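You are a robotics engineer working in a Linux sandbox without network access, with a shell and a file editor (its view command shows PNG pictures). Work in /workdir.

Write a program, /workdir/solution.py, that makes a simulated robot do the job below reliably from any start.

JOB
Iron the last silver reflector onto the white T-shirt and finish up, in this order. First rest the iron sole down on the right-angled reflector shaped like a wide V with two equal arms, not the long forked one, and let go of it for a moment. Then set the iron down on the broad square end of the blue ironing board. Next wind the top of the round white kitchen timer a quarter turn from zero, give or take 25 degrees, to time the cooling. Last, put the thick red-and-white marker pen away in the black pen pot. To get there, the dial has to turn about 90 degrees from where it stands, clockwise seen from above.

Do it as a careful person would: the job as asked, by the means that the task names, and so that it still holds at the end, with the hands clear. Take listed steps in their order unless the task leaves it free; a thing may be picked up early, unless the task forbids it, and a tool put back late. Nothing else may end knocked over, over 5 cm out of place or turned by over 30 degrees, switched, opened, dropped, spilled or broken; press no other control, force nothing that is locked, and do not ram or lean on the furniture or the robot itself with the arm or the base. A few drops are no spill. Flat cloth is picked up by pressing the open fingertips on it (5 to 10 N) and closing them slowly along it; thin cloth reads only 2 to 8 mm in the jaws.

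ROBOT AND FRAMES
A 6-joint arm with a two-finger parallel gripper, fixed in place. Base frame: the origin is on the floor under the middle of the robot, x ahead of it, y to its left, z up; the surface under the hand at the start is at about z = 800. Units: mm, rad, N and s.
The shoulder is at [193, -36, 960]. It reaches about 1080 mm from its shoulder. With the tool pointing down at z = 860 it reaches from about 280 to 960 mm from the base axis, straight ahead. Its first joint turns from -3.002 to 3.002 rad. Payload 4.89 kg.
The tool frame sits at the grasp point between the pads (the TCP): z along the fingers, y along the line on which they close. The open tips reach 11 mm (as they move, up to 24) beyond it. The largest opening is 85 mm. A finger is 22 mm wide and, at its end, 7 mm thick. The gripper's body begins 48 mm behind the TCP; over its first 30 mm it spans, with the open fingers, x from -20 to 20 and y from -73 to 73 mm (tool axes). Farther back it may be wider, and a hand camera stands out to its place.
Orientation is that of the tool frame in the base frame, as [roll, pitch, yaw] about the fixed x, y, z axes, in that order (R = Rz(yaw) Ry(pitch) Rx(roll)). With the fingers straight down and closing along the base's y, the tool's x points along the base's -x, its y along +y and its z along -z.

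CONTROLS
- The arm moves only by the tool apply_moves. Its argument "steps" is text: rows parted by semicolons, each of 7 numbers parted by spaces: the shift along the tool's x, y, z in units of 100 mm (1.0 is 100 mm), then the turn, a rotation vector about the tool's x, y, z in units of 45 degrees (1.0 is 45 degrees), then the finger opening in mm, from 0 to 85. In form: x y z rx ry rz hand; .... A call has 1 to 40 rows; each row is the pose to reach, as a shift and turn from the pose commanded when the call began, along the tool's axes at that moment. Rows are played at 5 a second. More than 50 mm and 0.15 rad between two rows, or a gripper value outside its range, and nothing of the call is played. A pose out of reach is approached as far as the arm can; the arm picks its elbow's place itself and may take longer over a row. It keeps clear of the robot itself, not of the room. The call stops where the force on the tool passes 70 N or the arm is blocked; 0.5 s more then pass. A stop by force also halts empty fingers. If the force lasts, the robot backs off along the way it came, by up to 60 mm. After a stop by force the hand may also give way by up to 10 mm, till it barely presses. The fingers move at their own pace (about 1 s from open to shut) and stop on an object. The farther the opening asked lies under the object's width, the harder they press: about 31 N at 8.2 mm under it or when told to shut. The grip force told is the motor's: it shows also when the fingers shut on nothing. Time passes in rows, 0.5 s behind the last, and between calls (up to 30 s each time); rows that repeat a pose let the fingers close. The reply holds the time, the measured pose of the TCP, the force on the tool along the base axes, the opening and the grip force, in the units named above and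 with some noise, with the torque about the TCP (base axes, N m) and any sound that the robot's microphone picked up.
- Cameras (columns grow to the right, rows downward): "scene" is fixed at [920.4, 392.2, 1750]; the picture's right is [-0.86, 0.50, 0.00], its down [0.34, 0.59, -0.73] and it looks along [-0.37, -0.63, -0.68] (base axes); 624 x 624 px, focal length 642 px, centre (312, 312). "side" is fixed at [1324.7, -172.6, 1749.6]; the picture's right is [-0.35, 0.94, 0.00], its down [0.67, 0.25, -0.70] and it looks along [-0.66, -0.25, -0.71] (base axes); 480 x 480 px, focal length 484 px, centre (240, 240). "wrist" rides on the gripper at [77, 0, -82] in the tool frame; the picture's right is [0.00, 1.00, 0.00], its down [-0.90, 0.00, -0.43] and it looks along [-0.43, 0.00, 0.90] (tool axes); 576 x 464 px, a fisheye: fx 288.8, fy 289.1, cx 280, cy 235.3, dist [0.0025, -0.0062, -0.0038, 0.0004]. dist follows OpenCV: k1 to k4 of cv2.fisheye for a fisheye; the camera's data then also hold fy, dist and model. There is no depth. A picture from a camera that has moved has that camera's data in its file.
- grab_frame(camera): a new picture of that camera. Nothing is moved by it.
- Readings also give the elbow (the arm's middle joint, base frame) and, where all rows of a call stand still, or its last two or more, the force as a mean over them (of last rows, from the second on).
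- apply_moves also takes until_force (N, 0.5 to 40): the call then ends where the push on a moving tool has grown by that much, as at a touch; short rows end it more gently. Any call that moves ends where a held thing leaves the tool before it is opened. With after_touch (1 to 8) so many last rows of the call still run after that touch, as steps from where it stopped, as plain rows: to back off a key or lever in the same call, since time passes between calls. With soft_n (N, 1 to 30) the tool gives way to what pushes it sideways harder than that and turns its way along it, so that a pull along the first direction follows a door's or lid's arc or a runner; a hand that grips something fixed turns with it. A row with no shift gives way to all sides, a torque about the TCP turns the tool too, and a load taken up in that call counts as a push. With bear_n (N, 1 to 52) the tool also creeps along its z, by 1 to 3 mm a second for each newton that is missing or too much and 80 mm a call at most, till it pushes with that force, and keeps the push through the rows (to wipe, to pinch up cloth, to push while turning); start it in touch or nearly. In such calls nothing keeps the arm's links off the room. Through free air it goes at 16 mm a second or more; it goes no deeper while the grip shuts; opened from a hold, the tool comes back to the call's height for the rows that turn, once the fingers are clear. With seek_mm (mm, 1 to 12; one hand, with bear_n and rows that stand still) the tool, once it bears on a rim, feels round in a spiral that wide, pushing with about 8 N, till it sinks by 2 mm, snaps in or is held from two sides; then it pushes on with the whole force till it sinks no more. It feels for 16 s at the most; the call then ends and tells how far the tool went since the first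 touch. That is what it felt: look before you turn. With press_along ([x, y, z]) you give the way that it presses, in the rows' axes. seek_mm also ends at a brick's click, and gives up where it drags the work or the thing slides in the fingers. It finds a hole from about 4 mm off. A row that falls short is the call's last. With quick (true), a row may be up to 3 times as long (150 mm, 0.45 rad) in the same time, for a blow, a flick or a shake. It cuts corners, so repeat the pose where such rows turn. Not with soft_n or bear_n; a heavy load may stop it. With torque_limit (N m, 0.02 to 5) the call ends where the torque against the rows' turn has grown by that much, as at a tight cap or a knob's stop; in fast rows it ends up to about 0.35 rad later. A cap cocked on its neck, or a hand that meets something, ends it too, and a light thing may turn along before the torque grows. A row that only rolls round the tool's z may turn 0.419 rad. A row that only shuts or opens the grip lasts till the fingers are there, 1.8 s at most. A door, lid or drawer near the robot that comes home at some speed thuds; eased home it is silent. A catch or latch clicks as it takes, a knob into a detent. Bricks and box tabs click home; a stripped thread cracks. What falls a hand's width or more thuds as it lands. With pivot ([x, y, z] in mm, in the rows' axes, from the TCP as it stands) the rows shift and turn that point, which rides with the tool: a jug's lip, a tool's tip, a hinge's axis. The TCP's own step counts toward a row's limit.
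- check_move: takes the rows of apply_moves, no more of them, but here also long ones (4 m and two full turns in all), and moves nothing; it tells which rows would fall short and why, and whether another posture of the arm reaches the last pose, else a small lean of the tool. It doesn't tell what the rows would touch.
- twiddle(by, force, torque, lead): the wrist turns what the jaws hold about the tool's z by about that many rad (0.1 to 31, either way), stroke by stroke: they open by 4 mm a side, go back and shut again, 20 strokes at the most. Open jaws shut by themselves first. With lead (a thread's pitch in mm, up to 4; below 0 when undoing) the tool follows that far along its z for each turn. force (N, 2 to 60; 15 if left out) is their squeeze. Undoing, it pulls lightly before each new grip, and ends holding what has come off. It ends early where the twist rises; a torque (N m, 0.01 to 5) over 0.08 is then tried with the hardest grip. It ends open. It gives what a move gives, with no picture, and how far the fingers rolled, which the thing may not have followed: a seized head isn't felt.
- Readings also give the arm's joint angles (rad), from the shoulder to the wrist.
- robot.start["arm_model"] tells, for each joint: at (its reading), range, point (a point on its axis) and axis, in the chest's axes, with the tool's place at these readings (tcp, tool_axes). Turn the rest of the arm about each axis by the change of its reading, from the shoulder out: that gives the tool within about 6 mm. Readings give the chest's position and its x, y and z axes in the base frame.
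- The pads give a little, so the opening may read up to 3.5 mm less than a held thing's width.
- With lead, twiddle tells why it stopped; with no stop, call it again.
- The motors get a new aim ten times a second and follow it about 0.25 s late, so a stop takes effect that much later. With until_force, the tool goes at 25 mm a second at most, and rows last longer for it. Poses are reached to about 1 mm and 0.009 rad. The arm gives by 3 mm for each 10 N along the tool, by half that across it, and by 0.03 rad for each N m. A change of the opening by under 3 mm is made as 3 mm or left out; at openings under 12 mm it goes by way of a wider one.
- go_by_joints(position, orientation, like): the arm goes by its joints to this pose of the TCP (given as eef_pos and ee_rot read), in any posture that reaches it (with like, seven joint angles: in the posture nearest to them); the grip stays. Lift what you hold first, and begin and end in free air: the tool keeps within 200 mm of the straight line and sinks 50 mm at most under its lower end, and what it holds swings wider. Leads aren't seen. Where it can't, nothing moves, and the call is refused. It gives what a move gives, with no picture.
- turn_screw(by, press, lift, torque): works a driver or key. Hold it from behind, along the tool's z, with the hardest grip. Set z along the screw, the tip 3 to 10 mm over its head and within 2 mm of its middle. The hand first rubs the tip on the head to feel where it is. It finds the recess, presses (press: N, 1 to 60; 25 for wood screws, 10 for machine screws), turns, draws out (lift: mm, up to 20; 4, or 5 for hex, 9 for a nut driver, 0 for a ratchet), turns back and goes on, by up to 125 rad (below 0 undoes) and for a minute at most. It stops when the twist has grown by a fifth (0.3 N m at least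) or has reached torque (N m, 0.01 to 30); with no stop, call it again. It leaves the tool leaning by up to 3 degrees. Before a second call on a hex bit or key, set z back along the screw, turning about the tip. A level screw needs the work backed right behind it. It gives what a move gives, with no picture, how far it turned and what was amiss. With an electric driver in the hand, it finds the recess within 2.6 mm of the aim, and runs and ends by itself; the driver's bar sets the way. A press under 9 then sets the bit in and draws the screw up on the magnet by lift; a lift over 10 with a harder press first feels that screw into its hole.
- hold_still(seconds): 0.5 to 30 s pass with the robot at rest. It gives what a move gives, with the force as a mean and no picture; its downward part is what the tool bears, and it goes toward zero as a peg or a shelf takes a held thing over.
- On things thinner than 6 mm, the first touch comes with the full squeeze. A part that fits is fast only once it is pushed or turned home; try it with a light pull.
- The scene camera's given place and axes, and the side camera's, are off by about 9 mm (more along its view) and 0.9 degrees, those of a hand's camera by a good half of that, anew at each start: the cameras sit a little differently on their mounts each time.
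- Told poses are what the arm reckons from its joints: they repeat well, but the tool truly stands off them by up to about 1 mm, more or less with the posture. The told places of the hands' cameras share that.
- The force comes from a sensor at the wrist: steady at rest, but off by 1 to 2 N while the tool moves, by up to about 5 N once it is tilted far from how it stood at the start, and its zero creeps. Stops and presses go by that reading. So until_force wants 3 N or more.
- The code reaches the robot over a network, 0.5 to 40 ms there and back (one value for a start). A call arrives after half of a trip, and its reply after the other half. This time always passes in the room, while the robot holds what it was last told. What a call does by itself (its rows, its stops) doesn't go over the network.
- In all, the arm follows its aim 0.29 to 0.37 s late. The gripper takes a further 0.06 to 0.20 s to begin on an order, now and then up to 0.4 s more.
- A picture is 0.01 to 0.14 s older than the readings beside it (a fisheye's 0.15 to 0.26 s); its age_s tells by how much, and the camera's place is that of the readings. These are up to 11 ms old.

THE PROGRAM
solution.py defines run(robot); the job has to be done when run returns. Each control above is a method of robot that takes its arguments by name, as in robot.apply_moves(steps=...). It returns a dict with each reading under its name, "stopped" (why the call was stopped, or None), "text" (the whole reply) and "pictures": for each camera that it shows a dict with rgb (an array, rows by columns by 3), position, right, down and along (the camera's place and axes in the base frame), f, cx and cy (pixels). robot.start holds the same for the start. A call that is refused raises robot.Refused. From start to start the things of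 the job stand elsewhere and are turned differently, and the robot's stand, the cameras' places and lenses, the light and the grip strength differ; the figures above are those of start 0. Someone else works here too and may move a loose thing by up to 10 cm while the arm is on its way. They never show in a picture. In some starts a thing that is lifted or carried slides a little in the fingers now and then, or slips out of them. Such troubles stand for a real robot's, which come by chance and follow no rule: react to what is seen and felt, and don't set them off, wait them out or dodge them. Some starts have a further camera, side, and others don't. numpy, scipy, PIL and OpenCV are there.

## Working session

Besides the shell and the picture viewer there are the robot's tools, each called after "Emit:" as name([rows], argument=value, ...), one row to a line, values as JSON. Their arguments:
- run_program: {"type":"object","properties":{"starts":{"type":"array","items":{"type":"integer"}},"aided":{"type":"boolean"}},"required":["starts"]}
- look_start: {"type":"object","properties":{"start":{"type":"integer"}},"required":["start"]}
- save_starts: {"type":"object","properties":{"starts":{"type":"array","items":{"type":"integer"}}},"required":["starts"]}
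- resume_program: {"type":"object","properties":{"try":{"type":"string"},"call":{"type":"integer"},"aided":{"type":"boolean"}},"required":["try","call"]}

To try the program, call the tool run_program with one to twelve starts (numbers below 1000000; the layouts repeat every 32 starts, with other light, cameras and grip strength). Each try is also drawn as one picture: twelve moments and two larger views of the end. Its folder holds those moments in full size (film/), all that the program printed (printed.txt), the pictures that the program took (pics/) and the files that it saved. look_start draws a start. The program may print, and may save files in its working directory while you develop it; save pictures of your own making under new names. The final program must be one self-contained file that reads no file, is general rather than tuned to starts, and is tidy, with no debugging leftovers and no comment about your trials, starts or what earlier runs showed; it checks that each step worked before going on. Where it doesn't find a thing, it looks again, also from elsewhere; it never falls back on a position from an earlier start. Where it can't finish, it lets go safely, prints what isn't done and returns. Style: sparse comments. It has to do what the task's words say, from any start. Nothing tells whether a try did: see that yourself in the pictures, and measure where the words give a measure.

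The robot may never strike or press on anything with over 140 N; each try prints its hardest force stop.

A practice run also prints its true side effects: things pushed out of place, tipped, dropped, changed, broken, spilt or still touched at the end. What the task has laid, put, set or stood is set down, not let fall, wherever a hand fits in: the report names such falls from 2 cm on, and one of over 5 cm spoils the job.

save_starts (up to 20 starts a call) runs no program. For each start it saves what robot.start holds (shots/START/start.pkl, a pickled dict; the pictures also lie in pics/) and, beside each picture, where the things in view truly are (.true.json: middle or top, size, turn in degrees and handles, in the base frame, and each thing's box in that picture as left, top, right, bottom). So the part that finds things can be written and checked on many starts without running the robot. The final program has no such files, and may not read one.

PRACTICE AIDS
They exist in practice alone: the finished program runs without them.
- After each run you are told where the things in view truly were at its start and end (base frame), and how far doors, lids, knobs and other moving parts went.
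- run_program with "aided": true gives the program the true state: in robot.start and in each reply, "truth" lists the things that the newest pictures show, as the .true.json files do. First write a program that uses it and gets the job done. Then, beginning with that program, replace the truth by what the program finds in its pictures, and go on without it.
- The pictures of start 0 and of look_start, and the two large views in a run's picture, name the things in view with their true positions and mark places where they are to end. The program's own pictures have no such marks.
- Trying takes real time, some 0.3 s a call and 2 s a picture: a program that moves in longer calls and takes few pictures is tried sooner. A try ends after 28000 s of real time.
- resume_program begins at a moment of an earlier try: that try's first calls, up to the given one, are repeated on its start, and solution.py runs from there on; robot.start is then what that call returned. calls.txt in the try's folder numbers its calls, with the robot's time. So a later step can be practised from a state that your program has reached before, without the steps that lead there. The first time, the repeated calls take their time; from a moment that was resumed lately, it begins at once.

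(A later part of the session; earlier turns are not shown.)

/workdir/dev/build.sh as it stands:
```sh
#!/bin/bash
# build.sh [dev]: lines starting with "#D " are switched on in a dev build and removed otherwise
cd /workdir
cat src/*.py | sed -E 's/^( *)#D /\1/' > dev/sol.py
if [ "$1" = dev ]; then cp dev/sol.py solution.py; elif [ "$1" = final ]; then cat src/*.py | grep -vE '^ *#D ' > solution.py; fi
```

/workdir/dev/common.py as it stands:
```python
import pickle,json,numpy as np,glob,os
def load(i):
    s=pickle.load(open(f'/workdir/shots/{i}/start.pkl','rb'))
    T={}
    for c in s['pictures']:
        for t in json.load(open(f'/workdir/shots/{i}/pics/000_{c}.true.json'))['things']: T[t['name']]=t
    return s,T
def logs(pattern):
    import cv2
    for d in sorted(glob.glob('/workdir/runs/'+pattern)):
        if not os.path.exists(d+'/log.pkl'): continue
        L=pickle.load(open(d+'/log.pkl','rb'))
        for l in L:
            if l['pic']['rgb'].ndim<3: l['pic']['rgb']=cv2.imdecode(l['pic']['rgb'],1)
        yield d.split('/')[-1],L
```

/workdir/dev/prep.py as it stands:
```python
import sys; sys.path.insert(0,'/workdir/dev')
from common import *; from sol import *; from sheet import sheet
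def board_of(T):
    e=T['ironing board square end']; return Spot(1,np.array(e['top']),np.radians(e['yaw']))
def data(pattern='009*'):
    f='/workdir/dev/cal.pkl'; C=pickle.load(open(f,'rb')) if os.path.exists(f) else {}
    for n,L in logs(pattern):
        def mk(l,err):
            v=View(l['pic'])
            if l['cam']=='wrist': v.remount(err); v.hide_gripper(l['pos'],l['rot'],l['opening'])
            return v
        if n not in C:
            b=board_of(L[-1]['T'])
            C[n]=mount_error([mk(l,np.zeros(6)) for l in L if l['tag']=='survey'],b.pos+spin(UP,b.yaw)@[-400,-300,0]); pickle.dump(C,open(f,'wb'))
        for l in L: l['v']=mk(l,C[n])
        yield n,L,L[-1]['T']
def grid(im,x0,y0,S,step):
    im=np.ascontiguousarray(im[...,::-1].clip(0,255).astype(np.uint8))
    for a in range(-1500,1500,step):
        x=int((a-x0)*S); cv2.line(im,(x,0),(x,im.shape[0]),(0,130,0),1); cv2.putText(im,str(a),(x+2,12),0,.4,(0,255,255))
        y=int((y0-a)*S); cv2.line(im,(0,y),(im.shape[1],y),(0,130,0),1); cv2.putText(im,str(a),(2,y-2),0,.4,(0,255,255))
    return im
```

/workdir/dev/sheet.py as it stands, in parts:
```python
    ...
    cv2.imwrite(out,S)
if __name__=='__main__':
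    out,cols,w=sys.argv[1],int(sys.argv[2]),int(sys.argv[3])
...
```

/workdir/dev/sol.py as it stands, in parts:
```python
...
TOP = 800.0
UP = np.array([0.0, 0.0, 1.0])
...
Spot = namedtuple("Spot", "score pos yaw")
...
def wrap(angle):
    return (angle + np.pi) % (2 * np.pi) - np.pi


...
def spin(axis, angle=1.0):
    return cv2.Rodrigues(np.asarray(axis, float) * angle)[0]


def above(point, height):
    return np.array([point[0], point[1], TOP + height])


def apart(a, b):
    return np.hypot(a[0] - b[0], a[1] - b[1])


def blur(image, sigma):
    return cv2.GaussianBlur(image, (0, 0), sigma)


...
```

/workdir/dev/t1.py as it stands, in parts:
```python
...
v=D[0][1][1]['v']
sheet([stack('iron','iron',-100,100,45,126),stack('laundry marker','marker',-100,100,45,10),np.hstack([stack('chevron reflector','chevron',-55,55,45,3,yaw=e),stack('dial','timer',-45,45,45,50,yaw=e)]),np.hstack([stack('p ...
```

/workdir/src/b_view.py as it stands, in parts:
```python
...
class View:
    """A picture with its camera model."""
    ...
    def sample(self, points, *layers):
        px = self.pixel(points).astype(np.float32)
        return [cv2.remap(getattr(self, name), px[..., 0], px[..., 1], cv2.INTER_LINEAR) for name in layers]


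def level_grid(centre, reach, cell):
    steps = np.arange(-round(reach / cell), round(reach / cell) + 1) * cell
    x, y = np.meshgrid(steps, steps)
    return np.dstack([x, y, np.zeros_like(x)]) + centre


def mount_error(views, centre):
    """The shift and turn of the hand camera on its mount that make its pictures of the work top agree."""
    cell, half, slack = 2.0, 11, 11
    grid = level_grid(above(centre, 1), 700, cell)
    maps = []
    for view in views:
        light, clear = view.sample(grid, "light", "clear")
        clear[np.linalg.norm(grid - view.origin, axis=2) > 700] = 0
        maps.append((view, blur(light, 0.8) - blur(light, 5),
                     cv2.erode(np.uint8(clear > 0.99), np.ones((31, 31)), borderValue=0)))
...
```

View /workdir/pics/a.png

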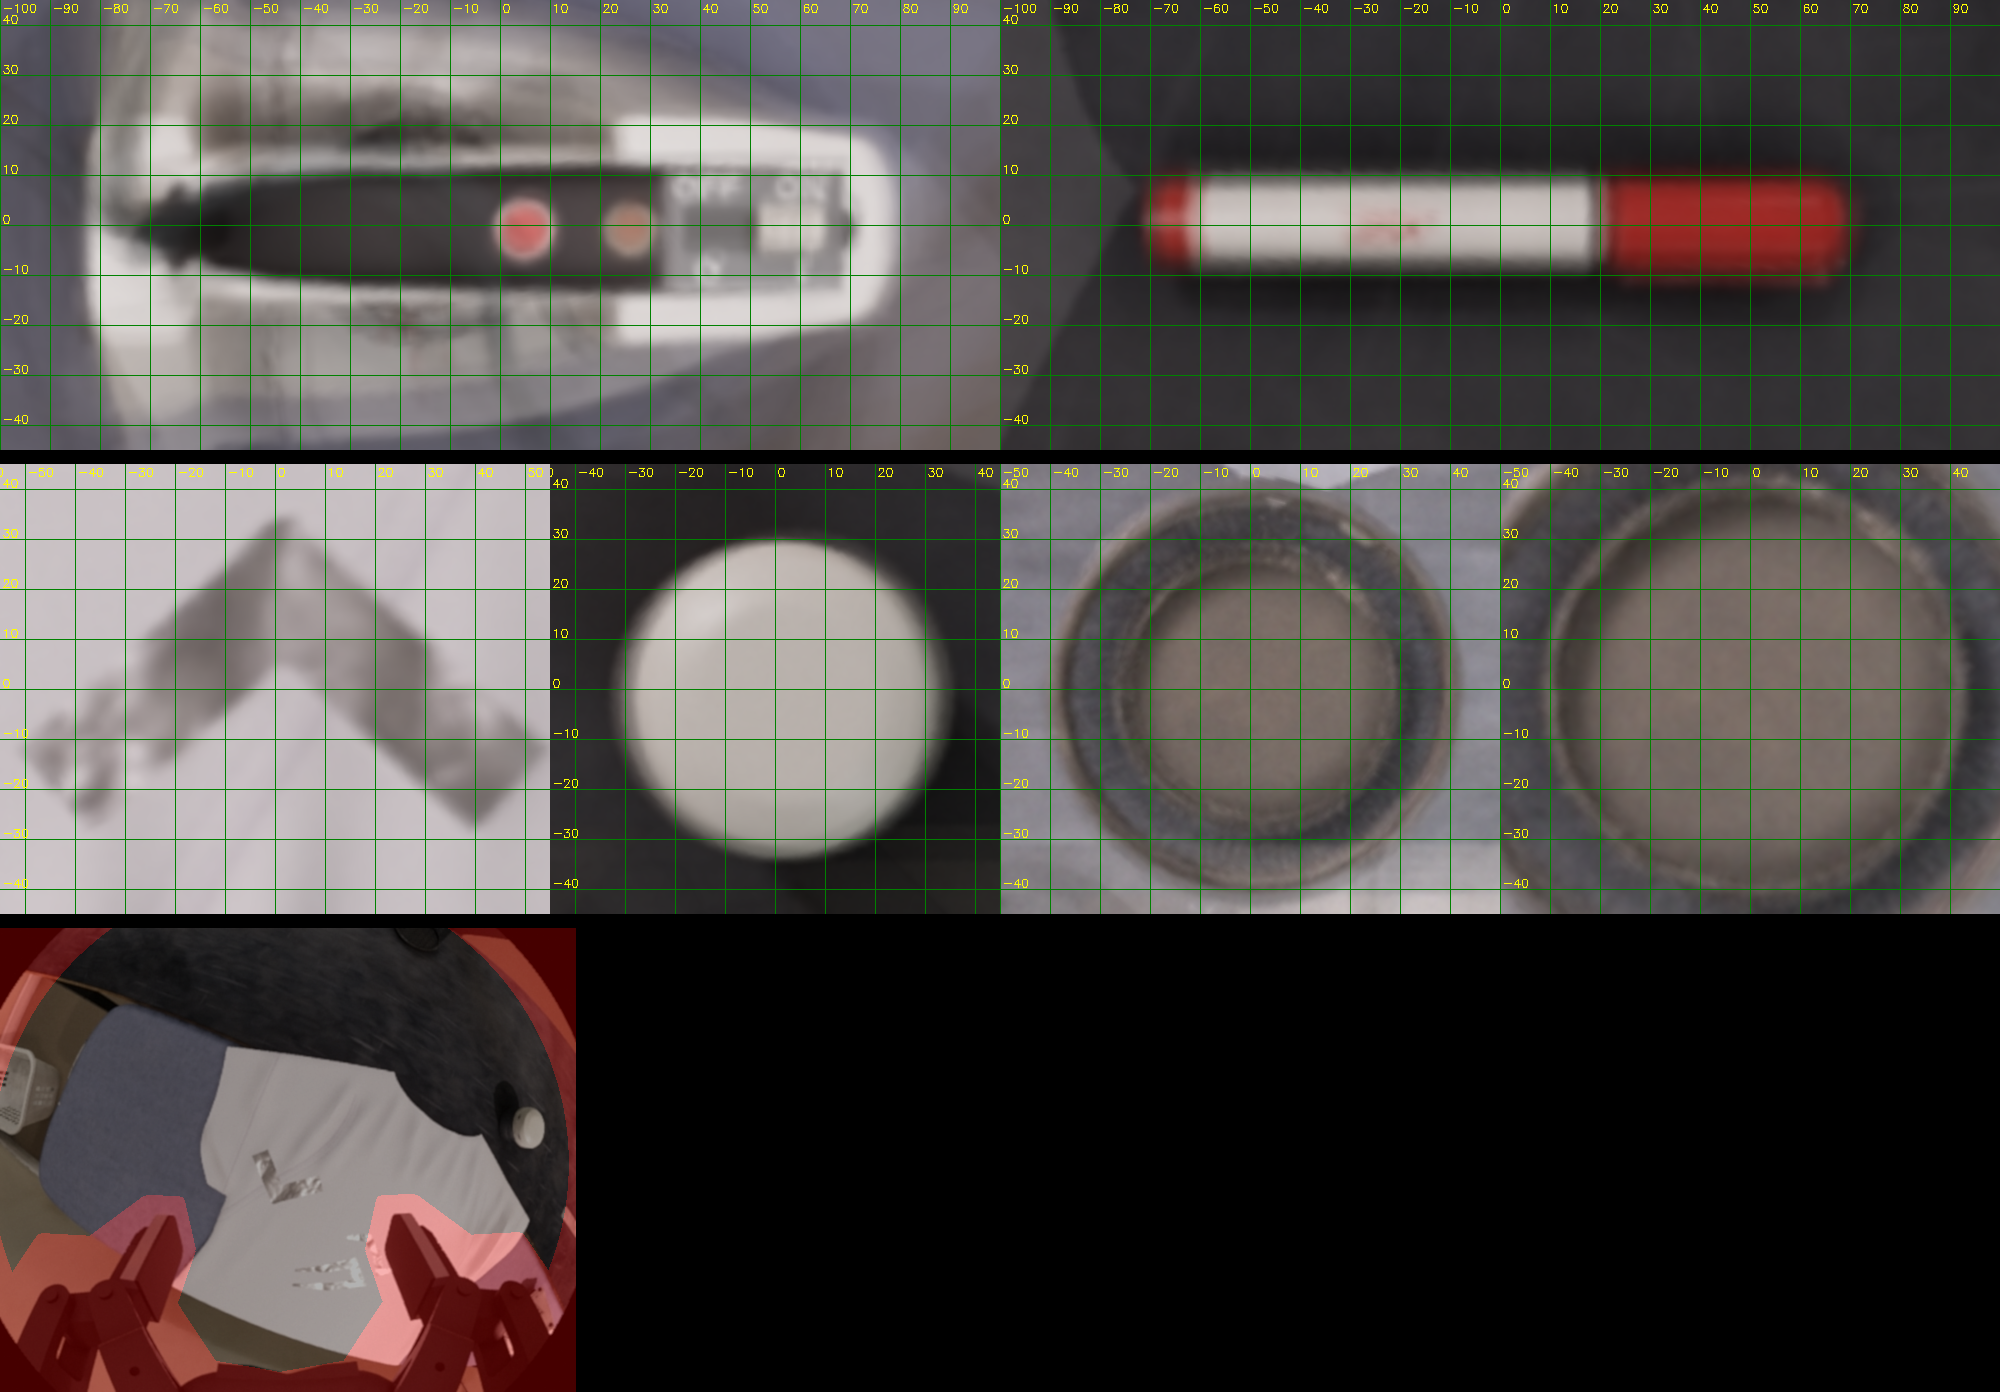

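```bash
cd /workdir; cat > src/c_find.py <<'E'
# ---------------------------------------------------------------- finding things

def peaks(field, grid, radius, count, floor):
    tops = (field >= cv2.dilate(field, np.ones((2 * radius + 1,) * 2))) & (field > floor)
    order = np.argsort(-field[tops])[:count]
    return [Spot(score, pos, 0.0) for score, pos in zip(field[tops][order], grid[tops][order])]


def paint(*areas):
    """The value of the first area that holds each point; NaN where it does not matter."""
    return np.select([area for area, _ in areas], [value for _, value in areas], np.nan)


class Pattern:
    """How a thing looks from above at one height. Blobs of the cue layer tell where to try it."""

    FLAT = {"light": 0.08, "pale": 0.05, "red": 0.008, "blue": 0.01}

    def __init__(self, name, height, size, cell, looks, cue, blob, anchor, sure, turns=60):
        self.name, self.height, self.size, self.sure = name, height, size, sure
        self.cue, self.blob, self.anchor, self.turns = cue, blob, anchor, turns
        x, y, _ = level_grid(np.zeros(3), size, cell).reshape(-1, 3).T
        layers = looks(x, np.abs(y))
        used = np.isfinite(list(layers.values())).any(axis=0)
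        self.x, self.y = x[used], y[used]
        self.layers = {layer: values[used] for layer, values in layers.items()}

    def likeness(self, views, poses):
        x, y, yaw = np.atleast_2d(poses).T[..., None]
        c, s = np.cos(yaw), np.sin(yaw)
        points = np.dstack(np.broadcast_arrays(x + c * self.x - s * self.y, y + s * self.x + c * self.y,
                                               TOP + self.height))
        sums = np.zeros((len(self.layers), 3, len(points)))
        cover = 0
        for view in views:
            clear, *seen = view.sample(points, "clear", *self.layers)
            cover = cover + clear.mean(axis=1)
            for total, got, (layer, want) in zip(sums, seen, self.layers.items()):
                weight = clear * np.isfinite(want) + 1e-9
                a, b = (v - np.average(v + 0 * weight, 1, weight)[:, None] for v in (got, np.nan_to_num(want)))
                total += [(weight * v).sum(axis=1) for v in (a * b, a * a + self.FLAT[layer] ** 2, b * b)]
        return (sums[:, 0] / np.sqrt(sums[:, 1] * sums[:, 2] + 1e-9)).mean(axis=0) * np.minimum(cover / 0.8, 1)

    def refine(self, views, spot):
        start = np.array([spot.pos[0], spot.pos[1], spot.yaw])
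        scale = np.array([1, 1, 1 / self.size])
        simplex = np.vstack([np.zeros(3), np.eye(3) * max(2, abs(self.blob) / 3)])
        best = minimize(lambda d: -self.likeness(views, start + d * scale)[0], np.zeros(3), method="Nelder-Mead",
                        options={"initial_simplex": simplex, "xatol": 0.2, "fatol": 1e-3, "maxfev": 120})
        pose = start + best.x * scale
        return Spot(-best.fun, above(pose, self.height), wrap(pose[2]))

    def search(self, views, centre, reach):
        """Likely places within reach of centre, the best first."""
        cell = max(2, abs(self.blob) / 5)
        sigma = abs(self.blob) / cell
        grid = level_grid(above(centre, self.height), reach + self.anchor, cell)
        yaws = np.arange(self.turns) * 2 * np.pi / self.turns
        tried = []
        for view in views:
            cue, clear = view.sample(grid, self.cue, "clear")
            if self.blob < 0:
                cue = cv2.morphologyEx(cue, cv2.MORPH_BLACKHAT, np.ones((int(2 * sigma),) * 2))
            field = (blur(cue * clear, sigma) - blur(cue * clear, 1.6 * sigma)) * clear
            for seed in peaks(field, grid, int(sigma) + 1, 10, 1e-3):
                poses = np.column_stack([seed.pos[0] - self.anchor * np.cos(yaws),
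                                         seed.pos[1] - self.anchor * np.sin(yaws), yaws])
                scores = self.likeness(views, poses)
                tried.append(Spot(scores.max(), poses[scores.argmax()], yaws[scores.argmax()]))
        return best_first([self.refine(views, spot) for spot in best_first(tried, 8)[:4]])


def best_first(spots, gap=40):
    kept = []
    for spot in sorted(spots, key=lambda s: -s.score):
        if all(apart(spot.pos, other.pos) > gap for other in kept):
            kept.append(spot)
    return kept


def board_half_width(x):
    return np.interp(x, (-1250, -1200, -1100, -720, 105, 135, 148), (0, 48, 85, 183, 183, 140, 60), -1, -1)


def board_looks(x, y):
    on = y < board_half_width(x)
    return {"blue": paint((on & (x > -700) & (x < -90), np.nan), (on, 1), ((y < 260) & (x < 230), 0))}


def chevron_looks(x, y):
    along, across = 0.75 * y + 0.66 * (34 - x), 0.75 * (34 - x) - 0.66 * y
    beyond = np.maximum(np.abs(across - 11) - 11, along - 70)
    return {"light": paint((beyond < 0, 0), (beyond < 16, 1))}


def iron_looks(x, y):
    top = y < np.interp(x, (-80, -62, -61, 22, 23, 70, 77), (20, 21, 15, 15, 22, 18, 8), 0, 0)
    strip = y < np.interp(x, (-74, -55, -20, 32), (3, 9, 12, 12), 0, 0)
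    changing = (np.hypot(x - 25.5, y) < 7) | ((y < 12.5) & (x > 31) & (x < 71))
    lamp = np.hypot(x - 4.7, y)
    return {"light": paint((changing, np.nan), (lamp < 5.8, 0.8), (strip, 0), (top, 1)),
            "red": paint((changing, np.nan), (lamp < 5, 1), (top, 0))}


def marker_looks(x, y):
    body, around = (y < 9) & (np.abs(x) < 69), (y < 22) & (np.abs(x) < 82)
    barrel = body & (x > -61) & (x < 20)
    return {"pale": paint((barrel, 1), (around, 0)), "red": paint((barrel, 0), (body, 1), (around, 0))}


def timer_looks(x, y):
    r = np.hypot(x, y)
    return {"light": paint((r < 31.5, 1), (r < 44, 0))}


class Pot:
    """The wire pot shows as two rings, one above the other; its shadow has only the lower."""

    name, height, radius, sure = "pen pot", 98, 39, 0.3

    def search(self, views, centre, reach):
        cell = 1.5
        x, y, _ = np.moveaxis(level_grid(np.zeros(3), 48, cell), 2, 0)
        ring = np.exp(-0.5 * ((np.hypot(x, y) - self.radius) / 2) ** 2)
        ring, twice = ring / ring.sum(), 2 * np.arctan2(y, x)
        levels = []
        for height in (5, self.height - 2):
            grid = level_grid(above(centre, height), reach + 48, cell)
            votes = cover = 0
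            for view in views:
                light, clear = view.sample(grid, "light", "clear")
                clear *= np.clip((800 - np.linalg.norm(grid - view.origin, axis=2)) / 300, 0, 1)
                gy, gx = np.gradient(blur(light, 0.8))
                weight = clear / (gx * gx + gy * gy + 0.025 ** 2)
                votes = (votes + cv2.filter2D((gx * gx - gy * gy) * weight, -1, ring * np.cos(twice))
                         + cv2.filter2D(2 * gx * gy * weight, -1, ring * np.sin(twice)))
                cover = cover + cv2.filter2D(clear, -1, ring)
            levels.append(np.maximum(votes / (cover + 0.3), 0))
        return peaks(np.sqrt(levels[0] * levels[1]), grid, 20, 4, 0.01)


BOARD = Pattern("ironing board", 0, 1300, 16, board_looks, "blue", blob=90, anchor=0, sure=0.6, turns=90)
CHEVRON = Pattern("V reflector", 3, 80, 2.5, chevron_looks, "pale", blob=-22, anchor=8, sure=0.6, turns=36)
IRON = Pattern("iron", 126, 82, 1.5, iron_looks, "red", blob=3.5, anchor=4.7, sure=0.62)
MARKER = Pattern("marker", 10, 84, 2, marker_looks, "red", blob=11, anchor=44, sure=0.62)
TIMER = Pattern("timer", 46, 45, 1.5, timer_looks, "pale", blob=20, anchor=0, sure=0.8, turns=1)
POT = Pot()


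E
dev/build.sh; cat > dev/t2.py <<'E'
from prep import *
import time
def rep(sp,true,yaw=None,tol=35):
    good=[s for s in sp if apart(s.pos,true)<tol]; bad=[s for s in sp if apart(s.pos,true)>=tol]
    g=f'{good[0].score:.2f}/{apart(good[0].pos,true):.1f}'+(f'/{np.degrees(wrap(good[0].yaw-np.radians(yaw))):.0f}' if yaw is not None else '') if good else '--'
    return g+f'({bad[0].score if bad else 0:.2f})'
if __name__=='__main__':
  for n,L,T in data(sys.argv[1]):
    t0=time.time()
    b=board_of(T); mid=b.pos+spin(UP,b.yaw)@[-500,-250,0]
    V=lambda tag:[l['v'] for l in L if l['tag']==tag]
    s,_=load(int(n.split('start')[1])); F=[View(s['pictures'][c]) for c in ('scene','side')]
    S=V('survey')
    print(n,'board',rep(BOARD.search(F[:1],[600,0],1300),b.pos,np.degrees(b.yaw),60),rep(BOARD.search(S,b.pos,100),b.pos,np.degrees(b.yaw)),
      'chev',rep(CHEVRON.search(S,mid,500),T['chevron reflector']['centre']),*[rep(CHEVRON.search([v],mid,500),T['chevron reflector']['centre']) for v in F+V('chevron')],
      'pot',rep(POT.search(S,mid,750),T['pen pot']['centre']),rep(POT.search(V('pot'),T['pen pot']['centre'],160),T['pen pot']['centre']))
    for P,nm,tag in ((IRON,'iron','iron'),(MARKER,'laundry marker','marker'),(TIMER,'dial','timer')):
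        print('    ',tag,*[rep(P.search([v],mid,800),T[nm]['centre'],T[nm].get('yaw')) for v in F+S],'|',*[rep(P.search([v],T[nm]['centre'],160),T[nm]['centre'],T[nm].get('yaw')) for v in V(tag)])
    print('     time',round(time.time()-t0))
E
python3 dev/t2.py '009*'
```

```text
009_start1 board 0.64/10.6/-1(0.55) --(0.43) chev 0.59/1.6(0.54) 0.92/12.1(0.50) 0.90/9.3(0.55) 0.76/4.4(0.41) pot 0.47/1.9(0.19) 0.41/3.0(0.18)
     iron 0.88/5.0/-1(0.65) 0.84/10.5/1(0.44) --(0.54) --(0.30) --(0.49) --(0.48) | 0.84/2.6/-0(0.37) 0.84/2.1/-0(0.37)
     marker 0.84/6.3/-1(0.52) 0.85/13.5/-0(0.50) --(0.40) --(0.40) 0.84/6.3/-1(0.49) 0.88/4.6/-0(0.61) | 0.92/3.7/-0(0.60)
     timer 0.74/15.5(0.58) 0.81/10.5(0.63) --(0.47) 0.80/14.9(0.52) 0.91/3.7(0.62) 0.83/4.0(0.49) | 0.92/3.2(0.49)
     time 9
009_start15 board 0.75/34.3/-1(0.69) 0.72/13.0/-2(0.00) chev 0.47/1.9(0.50) 0.68/14.5(0.59) 0.92/12.6(0.45) 0.76/0.4(0.40) pot 0.48/3.6(0.21) 0.40/3.4(0.16)
     iron 0.53/20.2/-5(0.53) 0.86/6.5/-1(0.49) --(0.53) --(0.55) --(0.55) --(0.51) | 0.85/0.3/-0(0.00) 0.83/0.7/-0(0.27)
     marker 0.73/9.3/2(0.53) 0.86/13.5/-1(0.42) --(0.38) 0.83/5.4/-1(0.42) 0.90/1.4/-1(0.43) 0.88/2.2/-0(0.37) | 0.91/1.9/-0(0.40)
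     timer 0.85/11.1(0.50) 0.76/12.9(0.49) --(0.45) --(0.50) 0.84/3.5(0.49) --(0.64) | 0.93/2.2(0.55)
     time 9
009_start21 board 0.72/6.6/0(0.58) --(0.56) chev 0.63/3.6(0.52) --(0.59) 0.90/13.3(0.61) 0.79/1.4(0.64) pot 0.54/4.6(0.19) 0.39/2.1(0.14)
     iron 0.60/15.3/1(0.52) 0.67/13.1/2(0.46) --(0.50) --(0.40) --(0.43) --(0.43) | 0.84/1.5/0(0.00) 0.84/1.4/1(0.26)
     marker 0.84/9.9/1(0.55) 0.86/11.3/-0(0.48) --(0.38) 0.78/8.9/-0(0.57) 0.88/6.2/-0(0.60) 0.91/1.7/0(0.61) | 0.91/1.3/0(0.59)
     timer 0.83/12.2(0.50) 0.81/12.4(0.49) --(0.50) 0.80/16.4(0.45) 0.94/3.5(0.59) 0.82/5.2(0.48) | 0.93/2.1(0.50)
     time 8
009_start23 board 0.73/19.5/-0(0.61) --(0.59) chev 0.55/3.2(0.66) 0.89/14.6(0.53) 0.90/5.5(0.62) 0.76/1.6(0.43) pot 0.46/3.5(0.20) 0.41/3.0(0.14)
     iron 0.63/6.4/6(0.46) 0.78/6.3/-0(0.46) --(0.48) --(0.40) --(0.41) --(0.45) | 0.86/1.9/0(0.29) 0.86/1.9/1(0.34)
     marker 0.87/15.4/0(0.64) 0.89/2.0/-1(0.60) --(0.36) 0.79/7.0/-0(0.53) 0.91/2.7/-1(0.61) 0.92/4.0/-0(0.64) | 0.93/3.4/-0(0.62)
     timer 0.81/11.9(0.59) 0.86/2.7(0.50) --(0.44) 0.77/17.2(0.48) 0.91/4.0(0.44) 0.80/4.6(0.48) | 0.93/3.9(0.34)
     time 8
009_start3 board 0.56/20.7/-0(0.54) 0.71/14.9/-1(0.00) chev 0.62/4.0(0.64) 0.90/19.4(0.49) --(0.52) 0.75/1.5(0.50) pot 0.44/1.6(0.25) 0.39/4.2(0.17)
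     iron 0.84/18.0/-1(0.46) 0.61/22.1/1(0.49) --(0.51) --(0.50) --(0.52) 0.71/3.9/2(0.55) | 0.87/2.5/0(0.45) 0.87/2.2/0(0.45)
     marker 0.88/18.1/-1(0.43) 0.57/25.5/-0(0.41) --(0.40) 0.83/6.3/-1(0.59) 0.90/2.2/-0(0.60) 0.79/2.8/1(0.40) | 0.91/1.3/-0(0.60)
     timer 0.78/24.4(0.51) 0.86/27.1(0.50) --(0.45) 0.80/11.8(0.43) 0.86/2.5(0.59) --(0.50) | 0.93/1.8(0.57)
     time 9
009_start30 board 0.73/14.5/-0(0.63) 0.71/9.1/0(0.69) chev 0.65/4.5(0.68) 0.92/3.0(0.61) --(0.52) 0.73/1.7(0.52) pot 0.53/0.8(0.22) 0.41/2.1(0.18)
     iron 0.83/6.3/-1(0.49) 0.44/34.7/1(0.43) --(0.53) --(0.37) --(0.55) --(0.50) | 0.80/0.2/0(0.21) 0.85/0.1/0(0.38)
     marker 0.86/5.9/0(0.57) 0.83/9.2/0(0.41) --(0.39) --(0.42) 0.92/3.3/0(0.45) 0.89/1.5/0(0.59) | 0.92/2.7/-0(0.61)
     timer 0.80/15.0(0.49) 0.81/12.2(0.57) --(0.54) --(0.48) 0.86/2.6(0.48) --(0.56) | 0.93/0.8(0.58)
     time 9
009_start7 board 0.76/36.6/-1(0.57) 0.74/10.7/-1(0.00) chev 0.50/2.9(0.58) --(0.91) 0.78/10.4(0.50) 0.75/3.9(0.47) pot 0.52/2.6(0.23) 0.42/2.1(0.18)
     iron 0.85/20.7/-0(0.46) 0.62/17.9/-0(0.47) --(0.50) --(0.39) --(0.43) --(0.49) | 0.69/3.6/0(0.00) 0.68/2.3/-0(0.26)
     marker 0.83/32.1/0(0.63) 0.80/23.6/0(0.55) --(0.39) 0.75/3.2/7(0.57) 0.92/0.4/-1(0.46) 0.91/3.4/-0(0.64) | 0.93/2.8/-1(0.62)
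     timer --(0.74) 0.82/30.3(0.54) --(0.52) 0.50/9.8(0.48) 0.91/3.2(0.48) --(0.67) | 0.93/3.7(0.43)
     time 9
009_start9 board 0.69/28.2/-1(0.55) 0.69/14.9/-1(0.00) chev 0.54/2.3(0.59) 0.87/29.0(0.52) 0.92/12.8(0.52) 0.69/3.3(0.45) pot 0.48/2.5(0.18) 0.41/0.0(0.15)
     iron --(0.64) 0.80/4.5/-1(0.45) --(0.51) --(0.54) --(0.49) --(0.56) | 0.53/1.1/-0(0.39) 0.78/1.1/0(0.36)
     marker --(0.83) 0.85/9.3/-1(0.62) --(0.37) 0.85/6.4/-0(0.58) 0.87/0.7/-0(0.54) 0.88/3.2/1(0.63) | 0.89/0.7/-0(0.56)
     timer --(0.78) 0.72/19.4(0.51) --(0.49) 0.77/13.7(0.43) 0.90/2.3(0.61) --(0.49) | 0.92/1.7(0.54)
     time 9
```

```bash
cd /workdir && ls . src dev runs | head -120 && cat src/a_head.py src/b_view.py src/c_find.py
```

```text
.:
dev
pics
runs
shots
solution.py
src
start0

dev:
build.sh
cal.pkl
common.py
e1.py
e2.py
e3.py
e4.py
e5.py
e6.py
lib.py
ortho_all.py
ortho_iron.py
prep.py
reach.py
sheet.py
sol.py
t1.py
t2.py

runs:
003_start0
004_start0
005_start0
005_start18
006_start0
007_start18
007_start5
008_start5
009_start1
009_start15
009_start21
009_start23
009_start3
009_start30
009_start7
009_start9

src:
a_head.py
b_view.py
c_find.py
"""Iron the V reflector on, park the iron, wind the timer and put the marker in its pot. Units: mm, rad, N."""
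from collections import namedtuple
from itertools import combinations, product

import cv2
import numpy as np
from scipy.optimize import least_squares, minimize
from scipy.spatial.transform import Rotation

TOP = 800.0
UP = np.array([0.0, 0.0, 1.0])
CAMERA = np.array([77.0, 0.0, -82.0])

Spot = namedtuple("Spot", "score pos yaw")


class Failed(Exception):
    pass


def unit(v):
    return np.asarray(v, float) / np.linalg.norm(v)


def wrap(angle):
    return (angle + np.pi) % (2 * np.pi) - np.pi


def heading(angle):
    return np.array([np.cos(angle), np.sin(angle), 0.0])


def bearing(v):
    return np.arctan2(v[1], v[0])


def spin(axis, angle=1.0):
    return cv2.Rodrigues(np.asarray(axis, float) * angle)[0]


def above(point, height):
    return np.array([point[0], point[1], TOP + height])


def apart(a, b):
    return np.hypot(a[0] - b[0], a[1] - b[1])


def blur(image, sigma):
    return cv2.GaussianBlur(image, (0, 0), sigma)


def tip_reach(opening):
    return 24 - 13 * (opening / 85) ** 2


# ---------------------------------------------------------------- cameras

class View:
    """A picture with its camera model."""

    def __init__(self, pic):
        self.rgb = np.asarray(pic["rgb"], np.float32)
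        self.told = np.array(pic["position"], float), np.array([pic["right"], pic["down"], pic["along"]], float)
        self.origin, self.axes = self.told
        self.focal = np.array([pic["f"], pic.get("fy", pic["f"])])
        self.centre = np.array([pic["cx"], pic["cy"]]) - 0.5
        self.dist = np.array(pic["dist"]) if pic.get("model") == "fisheye" else None
        self.clear = np.ones(self.rgb.shape[:2], np.float32)
        if self.dist is not None:
            rows, cols = np.indices(self.clear.shape)
            self.clear[np.hypot(cols - self.centre[0], rows - self.centre[1]) > self.focal[0]] = 0
        grey = self.rgb.mean(axis=2)
        self.light = np.log(grey + 12)
        low, high = np.percentile(grey, [95, 99])
        white = np.median(self.rgb[(grey >= low) & (grey <= high)], axis=0) + 1
        r, g, b = np.moveaxis(self.rgb / np.clip(white / white.mean(), 0.85, 1.15), 2, 0)
        self.red = np.clip((r - np.maximum(g, b)) / (r + 25) - 0.15, 0, 0.3)
        self.blue = (b - r) / white.mean()
        self.pale = np.minimum(np.minimum(g, b) / max(white.mean(), 150), 1)

    def remount(self, error):
        origin, axes = self.told
        self.origin, self.axes = origin + error[:3] @ axes, spin(error[3:]) @ axes

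    def hide_gripper(self, pos, rot, opening):
        half, tip = opening / 2, tip_reach(opening)
        pad = [(13, half - 2, tip + 3), (13, half + 13, tip + 3), (13, half - 2, tip - 42), (16, half + 24, tip - 36)]
        links = [(22, half, tip - 34), (22, half + 36, tip - 38), (22, 2, -72), (22, 78, -80)]
        body = [(22, 0, -58), (22, 45, -58), (38, 0, -74), (38, 45, -74), (0, 0, -90), (0, 45, -90)]
        for part, side in product((pad, links, body), (1, -1)):
            corners = np.vstack([np.array(part) * (front, side, 1) for front in (1, -1)])
            hull = cv2.convexHull(self.pixel(pos + corners @ rot.T).astype(np.int32))
            cv2.fillConvexPoly(self.clear, hull, 0)
            cv2.polylines(self.clear, [hull], True, 0, 10)

    def bend(self, angle):
        return 1 + sum(k * angle ** (2 * i + 2) for i, k in enumerate(self.dist))

    def pixel(self, points):
        c = (np.asarray(points, float) - self.origin) @ self.axes.T
        if self.dist is None:
            flat = c[..., :2] / np.maximum(c[..., 2:], 1)
        else:
            r = np.maximum(np.linalg.norm(c[..., :2], axis=-1, keepdims=True), 1e-9)
            angle = np.arctan2(r, c[..., 2:])
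            flat = c[..., :2] / r * angle * self.bend(np.minimum(angle, 1.4))
        return flat * self.focal + self.centre

    def drop(self, pixels, z):
        """Where the rays through these pixels meet the level z."""
        flat = (np.asarray(pixels, float) - self.centre) / self.focal
        r = np.maximum(np.linalg.norm(flat, axis=-1, keepdims=True), 1e-9)
        angle = np.arctan(r)
        if self.dist is not None:
            for _ in range(4):
                angle = r / self.bend(angle)
        ray = np.concatenate([flat / r * np.sin(angle), np.cos(angle)], axis=-1) @ self.axes
        return self.origin + ray * (z - self.origin[2]) / np.minimum(ray[..., 2:], -1e-3)

    def sample(self, points, *layers):
        px = self.pixel(points).astype(np.float32)
        return [cv2.remap(getattr(self, name), px[..., 0], px[..., 1], cv2.INTER_LINEAR) for name in layers]


def level_grid(centre, reach, cell):
    steps = np.arange(-round(reach / cell), round(reach / cell) + 1) * cell
    x, y = np.meshgrid(steps, steps)
    return np.dstack([x, y, np.zeros_like(x)]) + centre


def mount_error(views, centre):
    """The shift and turn of the hand camera on its mount that make its pictures of the work top agree."""
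    cell, half, slack = 2.0, 11, 11
    grid = level_grid(above(centre, 1), 700, cell)
    maps = []
    for view in views:
        light, clear = view.sample(grid, "light", "clear")
        clear[np.linalg.norm(grid - view.origin, axis=2) > 700] = 0
        maps.append((view, blur(light, 0.8) - blur(light, 5),
                     cv2.erode(np.uint8(clear > 0.99), np.ones((31, 31)), borderValue=0)))
    pairs = []
    for (a, map_a, clear_a), (b, map_b, clear_b) in combinations(maps, 2):
        corners = cv2.goodFeaturesToTrack(np.tanh(8 * map_a), 150, 0.02, 12, mask=clear_a & clear_b, blockSize=11)
        matches = []
        for x, y in [] if corners is None else corners[:, 0]:
            patch = cv2.getRectSubPix(map_a, (2 * half + 1,) * 2, (x, y))
            window = cv2.getRectSubPix(map_b, (2 * (half + slack) + 1,) * 2, (x, y))
            score = cv2.resize(cv2.matchTemplate(window, patch, cv2.TM_CCOEFF_NORMED), None, fx=9, fy=9,
                               interpolation=cv2.INTER_LANCZOS4)
            _, best, _, at = cv2.minMaxLoc(score)
            if best > 0.65:
                here = grid[int(y), int(x)]
                matches.append((here, here + np.append((np.array(at) - 4) / 9 - slack, 0) * cell))
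        if matches:
            pairs.append((a, a.pixel([m[0] for m in matches]), b, b.pixel([m[1] for m in matches])))
    spread = np.array([3, 3, 3, 0.006, 0.006, 0.006])

    def misfit(x):
        for view in views:
            view.remount(x * spread)
        gaps = [(a.drop(pa, TOP + 1) - b.drop(pb, TOP + 1))[:, :2].ravel() for a, pa, b, pb in pairs]
        return np.concatenate(gaps + [x])

    x = np.zeros(6)
    for scale in (5, 1):
        x = least_squares(misfit, x, loss="cauchy", f_scale=scale).x
    #D print('calib', sum(len(p[1]) for p in pairs), np.median(np.abs(misfit(x))).round(2), (x * spread).round(4))
    return x * spread


# ---------------------------------------------------------------- finding things

def peaks(field, grid, radius, count, floor):
    tops = (field >= cv2.dilate(field, np.ones((2 * radius + 1,) * 2))) & (field > floor)
    order = np.argsort(-field[tops])[:count]
    return [Spot(score, pos, 0.0) for score, pos in zip(field[tops][order], grid[tops][order])]


def paint(*areas):
    """The value of the first area that holds each point; NaN where it does not matter."""
    return np.select([area for area, _ in areas], [value for _, value in areas], np.nan)


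class Pattern:
    """How a thing looks from above at one height. Blobs of the cue layer tell where to try it."""

    FLAT = {"light": 0.08, "pale": 0.05, "red": 0.008, "blue": 0.01}

    def __init__(self, name, height, size, cell, looks, cue, blob, anchor, sure, turns=60):
        self.name, self.height, self.size, self.sure = name, height, size, sure
        self.cue, self.blob, self.anchor, self.turns = cue, blob, anchor, turns
        x, y, _ = level_grid(np.zeros(3), size, cell).reshape(-1, 3).T
        layers = looks(x, np.abs(y))
        used = np.isfinite(list(layers.values())).any(axis=0)
        self.x, self.y = x[used], y[used]
        self.layers = {layer: values[used] for layer, values in layers.items()}

    def likeness(self, views, poses):
        x, y, yaw = np.atleast_2d(poses).T[..., None]
        c, s = np.cos(yaw), np.sin(yaw)
        points = np.dstack(np.broadcast_arrays(x + c * self.x - s * self.y, y + s * self.x + c * self.y,
                                               TOP + self.height))
        sums = np.zeros((len(self.layers), 3, len(points)))
        cover = 0
        for view in views:
            clear, *seen = view.sample(points, "clear", *self.layers)
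            cover = cover + clear.mean(axis=1)
            for total, got, (layer, want) in zip(sums, seen, self.layers.items()):
                weight = clear * np.isfinite(want) + 1e-9
                a, b = (v - np.average(v + 0 * weight, 1, weight)[:, None] for v in (got, np.nan_to_num(want)))
                total += [(weight * v).sum(axis=1) for v in (a * b, a * a + self.FLAT[layer] ** 2, b * b)]
        return (sums[:, 0] / np.sqrt(sums[:, 1] * sums[:, 2] + 1e-9)).mean(axis=0) * np.minimum(cover / 0.8, 1)

    def refine(self, views, spot):
        start = np.array([spot.pos[0], spot.pos[1], spot.yaw])
        scale = np.array([1, 1, 1 / self.size])
        simplex = np.vstack([np.zeros(3), np.eye(3) * max(2, abs(self.blob) / 3)])
        best = minimize(lambda d: -self.likeness(views, start + d * scale)[0], np.zeros(3), method="Nelder-Mead",
                        options={"initial_simplex": simplex, "xatol": 0.2, "fatol": 1e-3, "maxfev": 120})
        pose = start + best.x * scale
        return Spot(-best.fun, above(pose, self.height), wrap(pose[2]))

    def search(self, views, centre, reach):
        """Likely places within reach of centre, the best first."""
        cell = max(2, abs(self.blob) / 5)
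        sigma = abs(self.blob) / cell
        grid = level_grid(above(centre, self.height), reach + self.anchor, cell)
        yaws = np.arange(self.turns) * 2 * np.pi / self.turns
        tried = []
        for view in views:
            cue, clear = view.sample(grid, self.cue, "clear")
            if self.blob < 0:
                cue = cv2.morphologyEx(cue, cv2.MORPH_BLACKHAT, np.ones((int(2 * sigma),) * 2))
            field = (blur(cue * clear, sigma) - blur(cue * clear, 1.6 * sigma)) * clear
            for seed in peaks(field, grid, int(sigma) + 1, 10, 1e-3):
                poses = np.column_stack([seed.pos[0] - self.anchor * np.cos(yaws),
                                         seed.pos[1] - self.anchor * np.sin(yaws), yaws])
                scores = self.likeness(views, poses)
                tried.append(Spot(scores.max(), poses[scores.argmax()], yaws[scores.argmax()]))
        return best_first([self.refine(views, spot) for spot in best_first(tried, 8)[:4]])


def best_first(spots, gap=40):
    kept = []
    for spot in sorted(spots, key=lambda s: -s.score):
        if all(apart(spot.pos, other.pos) > gap for other in kept):
            kept.append(spot)
    return kept


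def board_half_width(x):
    return np.interp(x, (-1250, -1200, -1100, -720, 105, 135, 148), (0, 48, 85, 183, 183, 140, 60), -1, -1)


def board_looks(x, y):
    on = y < board_half_width(x)
    return {"blue": paint((on & (x > -700) & (x < -90), np.nan), (on, 1), ((y < 260) & (x < 230), 0))}


def chevron_looks(x, y):
    along, across = 0.75 * y + 0.66 * (34 - x), 0.75 * (34 - x) - 0.66 * y
    beyond = np.maximum(np.abs(across - 11) - 11, along - 70)
    return {"light": paint((beyond < 0, 0), (beyond < 16, 1))}


def iron_looks(x, y):
    top = y < np.interp(x, (-80, -62, -61, 22, 23, 70, 77), (20, 21, 15, 15, 22, 18, 8), 0, 0)
    strip = y < np.interp(x, (-74, -55, -20, 32), (3, 9, 12, 12), 0, 0)
    changing = (np.hypot(x - 25.5, y) < 7) | ((y < 12.5) & (x > 31) & (x < 71))
    lamp = np.hypot(x - 4.7, y)
    return {"light": paint((changing, np.nan), (lamp < 5.8, 0.8), (strip, 0), (top, 1)),
            "red": paint((changing, np.nan), (lamp < 5, 1), (top, 0))}


def marker_looks(x, y):
    body, around = (y < 9) & (np.abs(x) < 69), (y < 22) & (np.abs(x) < 82)
    barrel = body & (x > -61) & (x < 20)
    return {"pale": paint((barrel, 1), (around, 0)), "red": paint((barrel, 0), (body, 1), (around, 0))}


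def timer_looks(x, y):
    r = np.hypot(x, y)
    return {"light": paint((r < 31.5, 1), (r < 44, 0))}


class Pot:
    """The wire pot shows as two rings, one above the other; its shadow has only the lower."""

    name, height, radius, sure = "pen pot", 98, 39, 0.3

    def search(self, views, centre, reach):
        cell = 1.5
        x, y, _ = np.moveaxis(level_grid(np.zeros(3), 48, cell), 2, 0)
        ring = np.exp(-0.5 * ((np.hypot(x, y) - self.radius) / 2) ** 2)
        ring, twice = ring / ring.sum(), 2 * np.arctan2(y, x)
        levels = []
        for height in (5, self.height - 2):
            grid = level_grid(above(centre, height), reach + 48, cell)
            votes = cover = 0
            for view in views:
                light, clear = view.sample(grid, "light", "clear")
                clear *= np.clip((800 - np.linalg.norm(grid - view.origin, axis=2)) / 300, 0, 1)
                gy, gx = np.gradient(blur(light, 0.8))
                weight = clear / (gx * gx + gy * gy + 0.025 ** 2)
                votes = (votes + cv2.filter2D((gx * gx - gy * gy) * weight, -1, ring * np.cos(twice))
                         + cv2.filter2D(2 * gx * gy * weight, -1, ring * np.sin(twice)))
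                cover = cover + cv2.filter2D(clear, -1, ring)
            levels.append(np.maximum(votes / (cover + 0.3), 0))
        return peaks(np.sqrt(levels[0] * levels[1]), grid, 20, 4, 0.01)


BOARD = Pattern("ironing board", 0, 1300, 16, board_looks, "blue", blob=90, anchor=0, sure=0.6, turns=90)
CHEVRON = Pattern("V reflector", 3, 80, 2.5, chevron_looks, "pale", blob=-22, anchor=8, sure=0.6, turns=36)
IRON = Pattern("iron", 126, 82, 1.5, iron_looks, "red", blob=3.5, anchor=4.7, sure=0.62)
MARKER = Pattern("marker", 10, 84, 2, marker_looks, "red", blob=11, anchor=44, sure=0.62)
TIMER = Pattern("timer", 46, 45, 1.5, timer_looks, "pale", blob=20, anchor=0, sure=0.8, turns=1)
POT = Pot()
```

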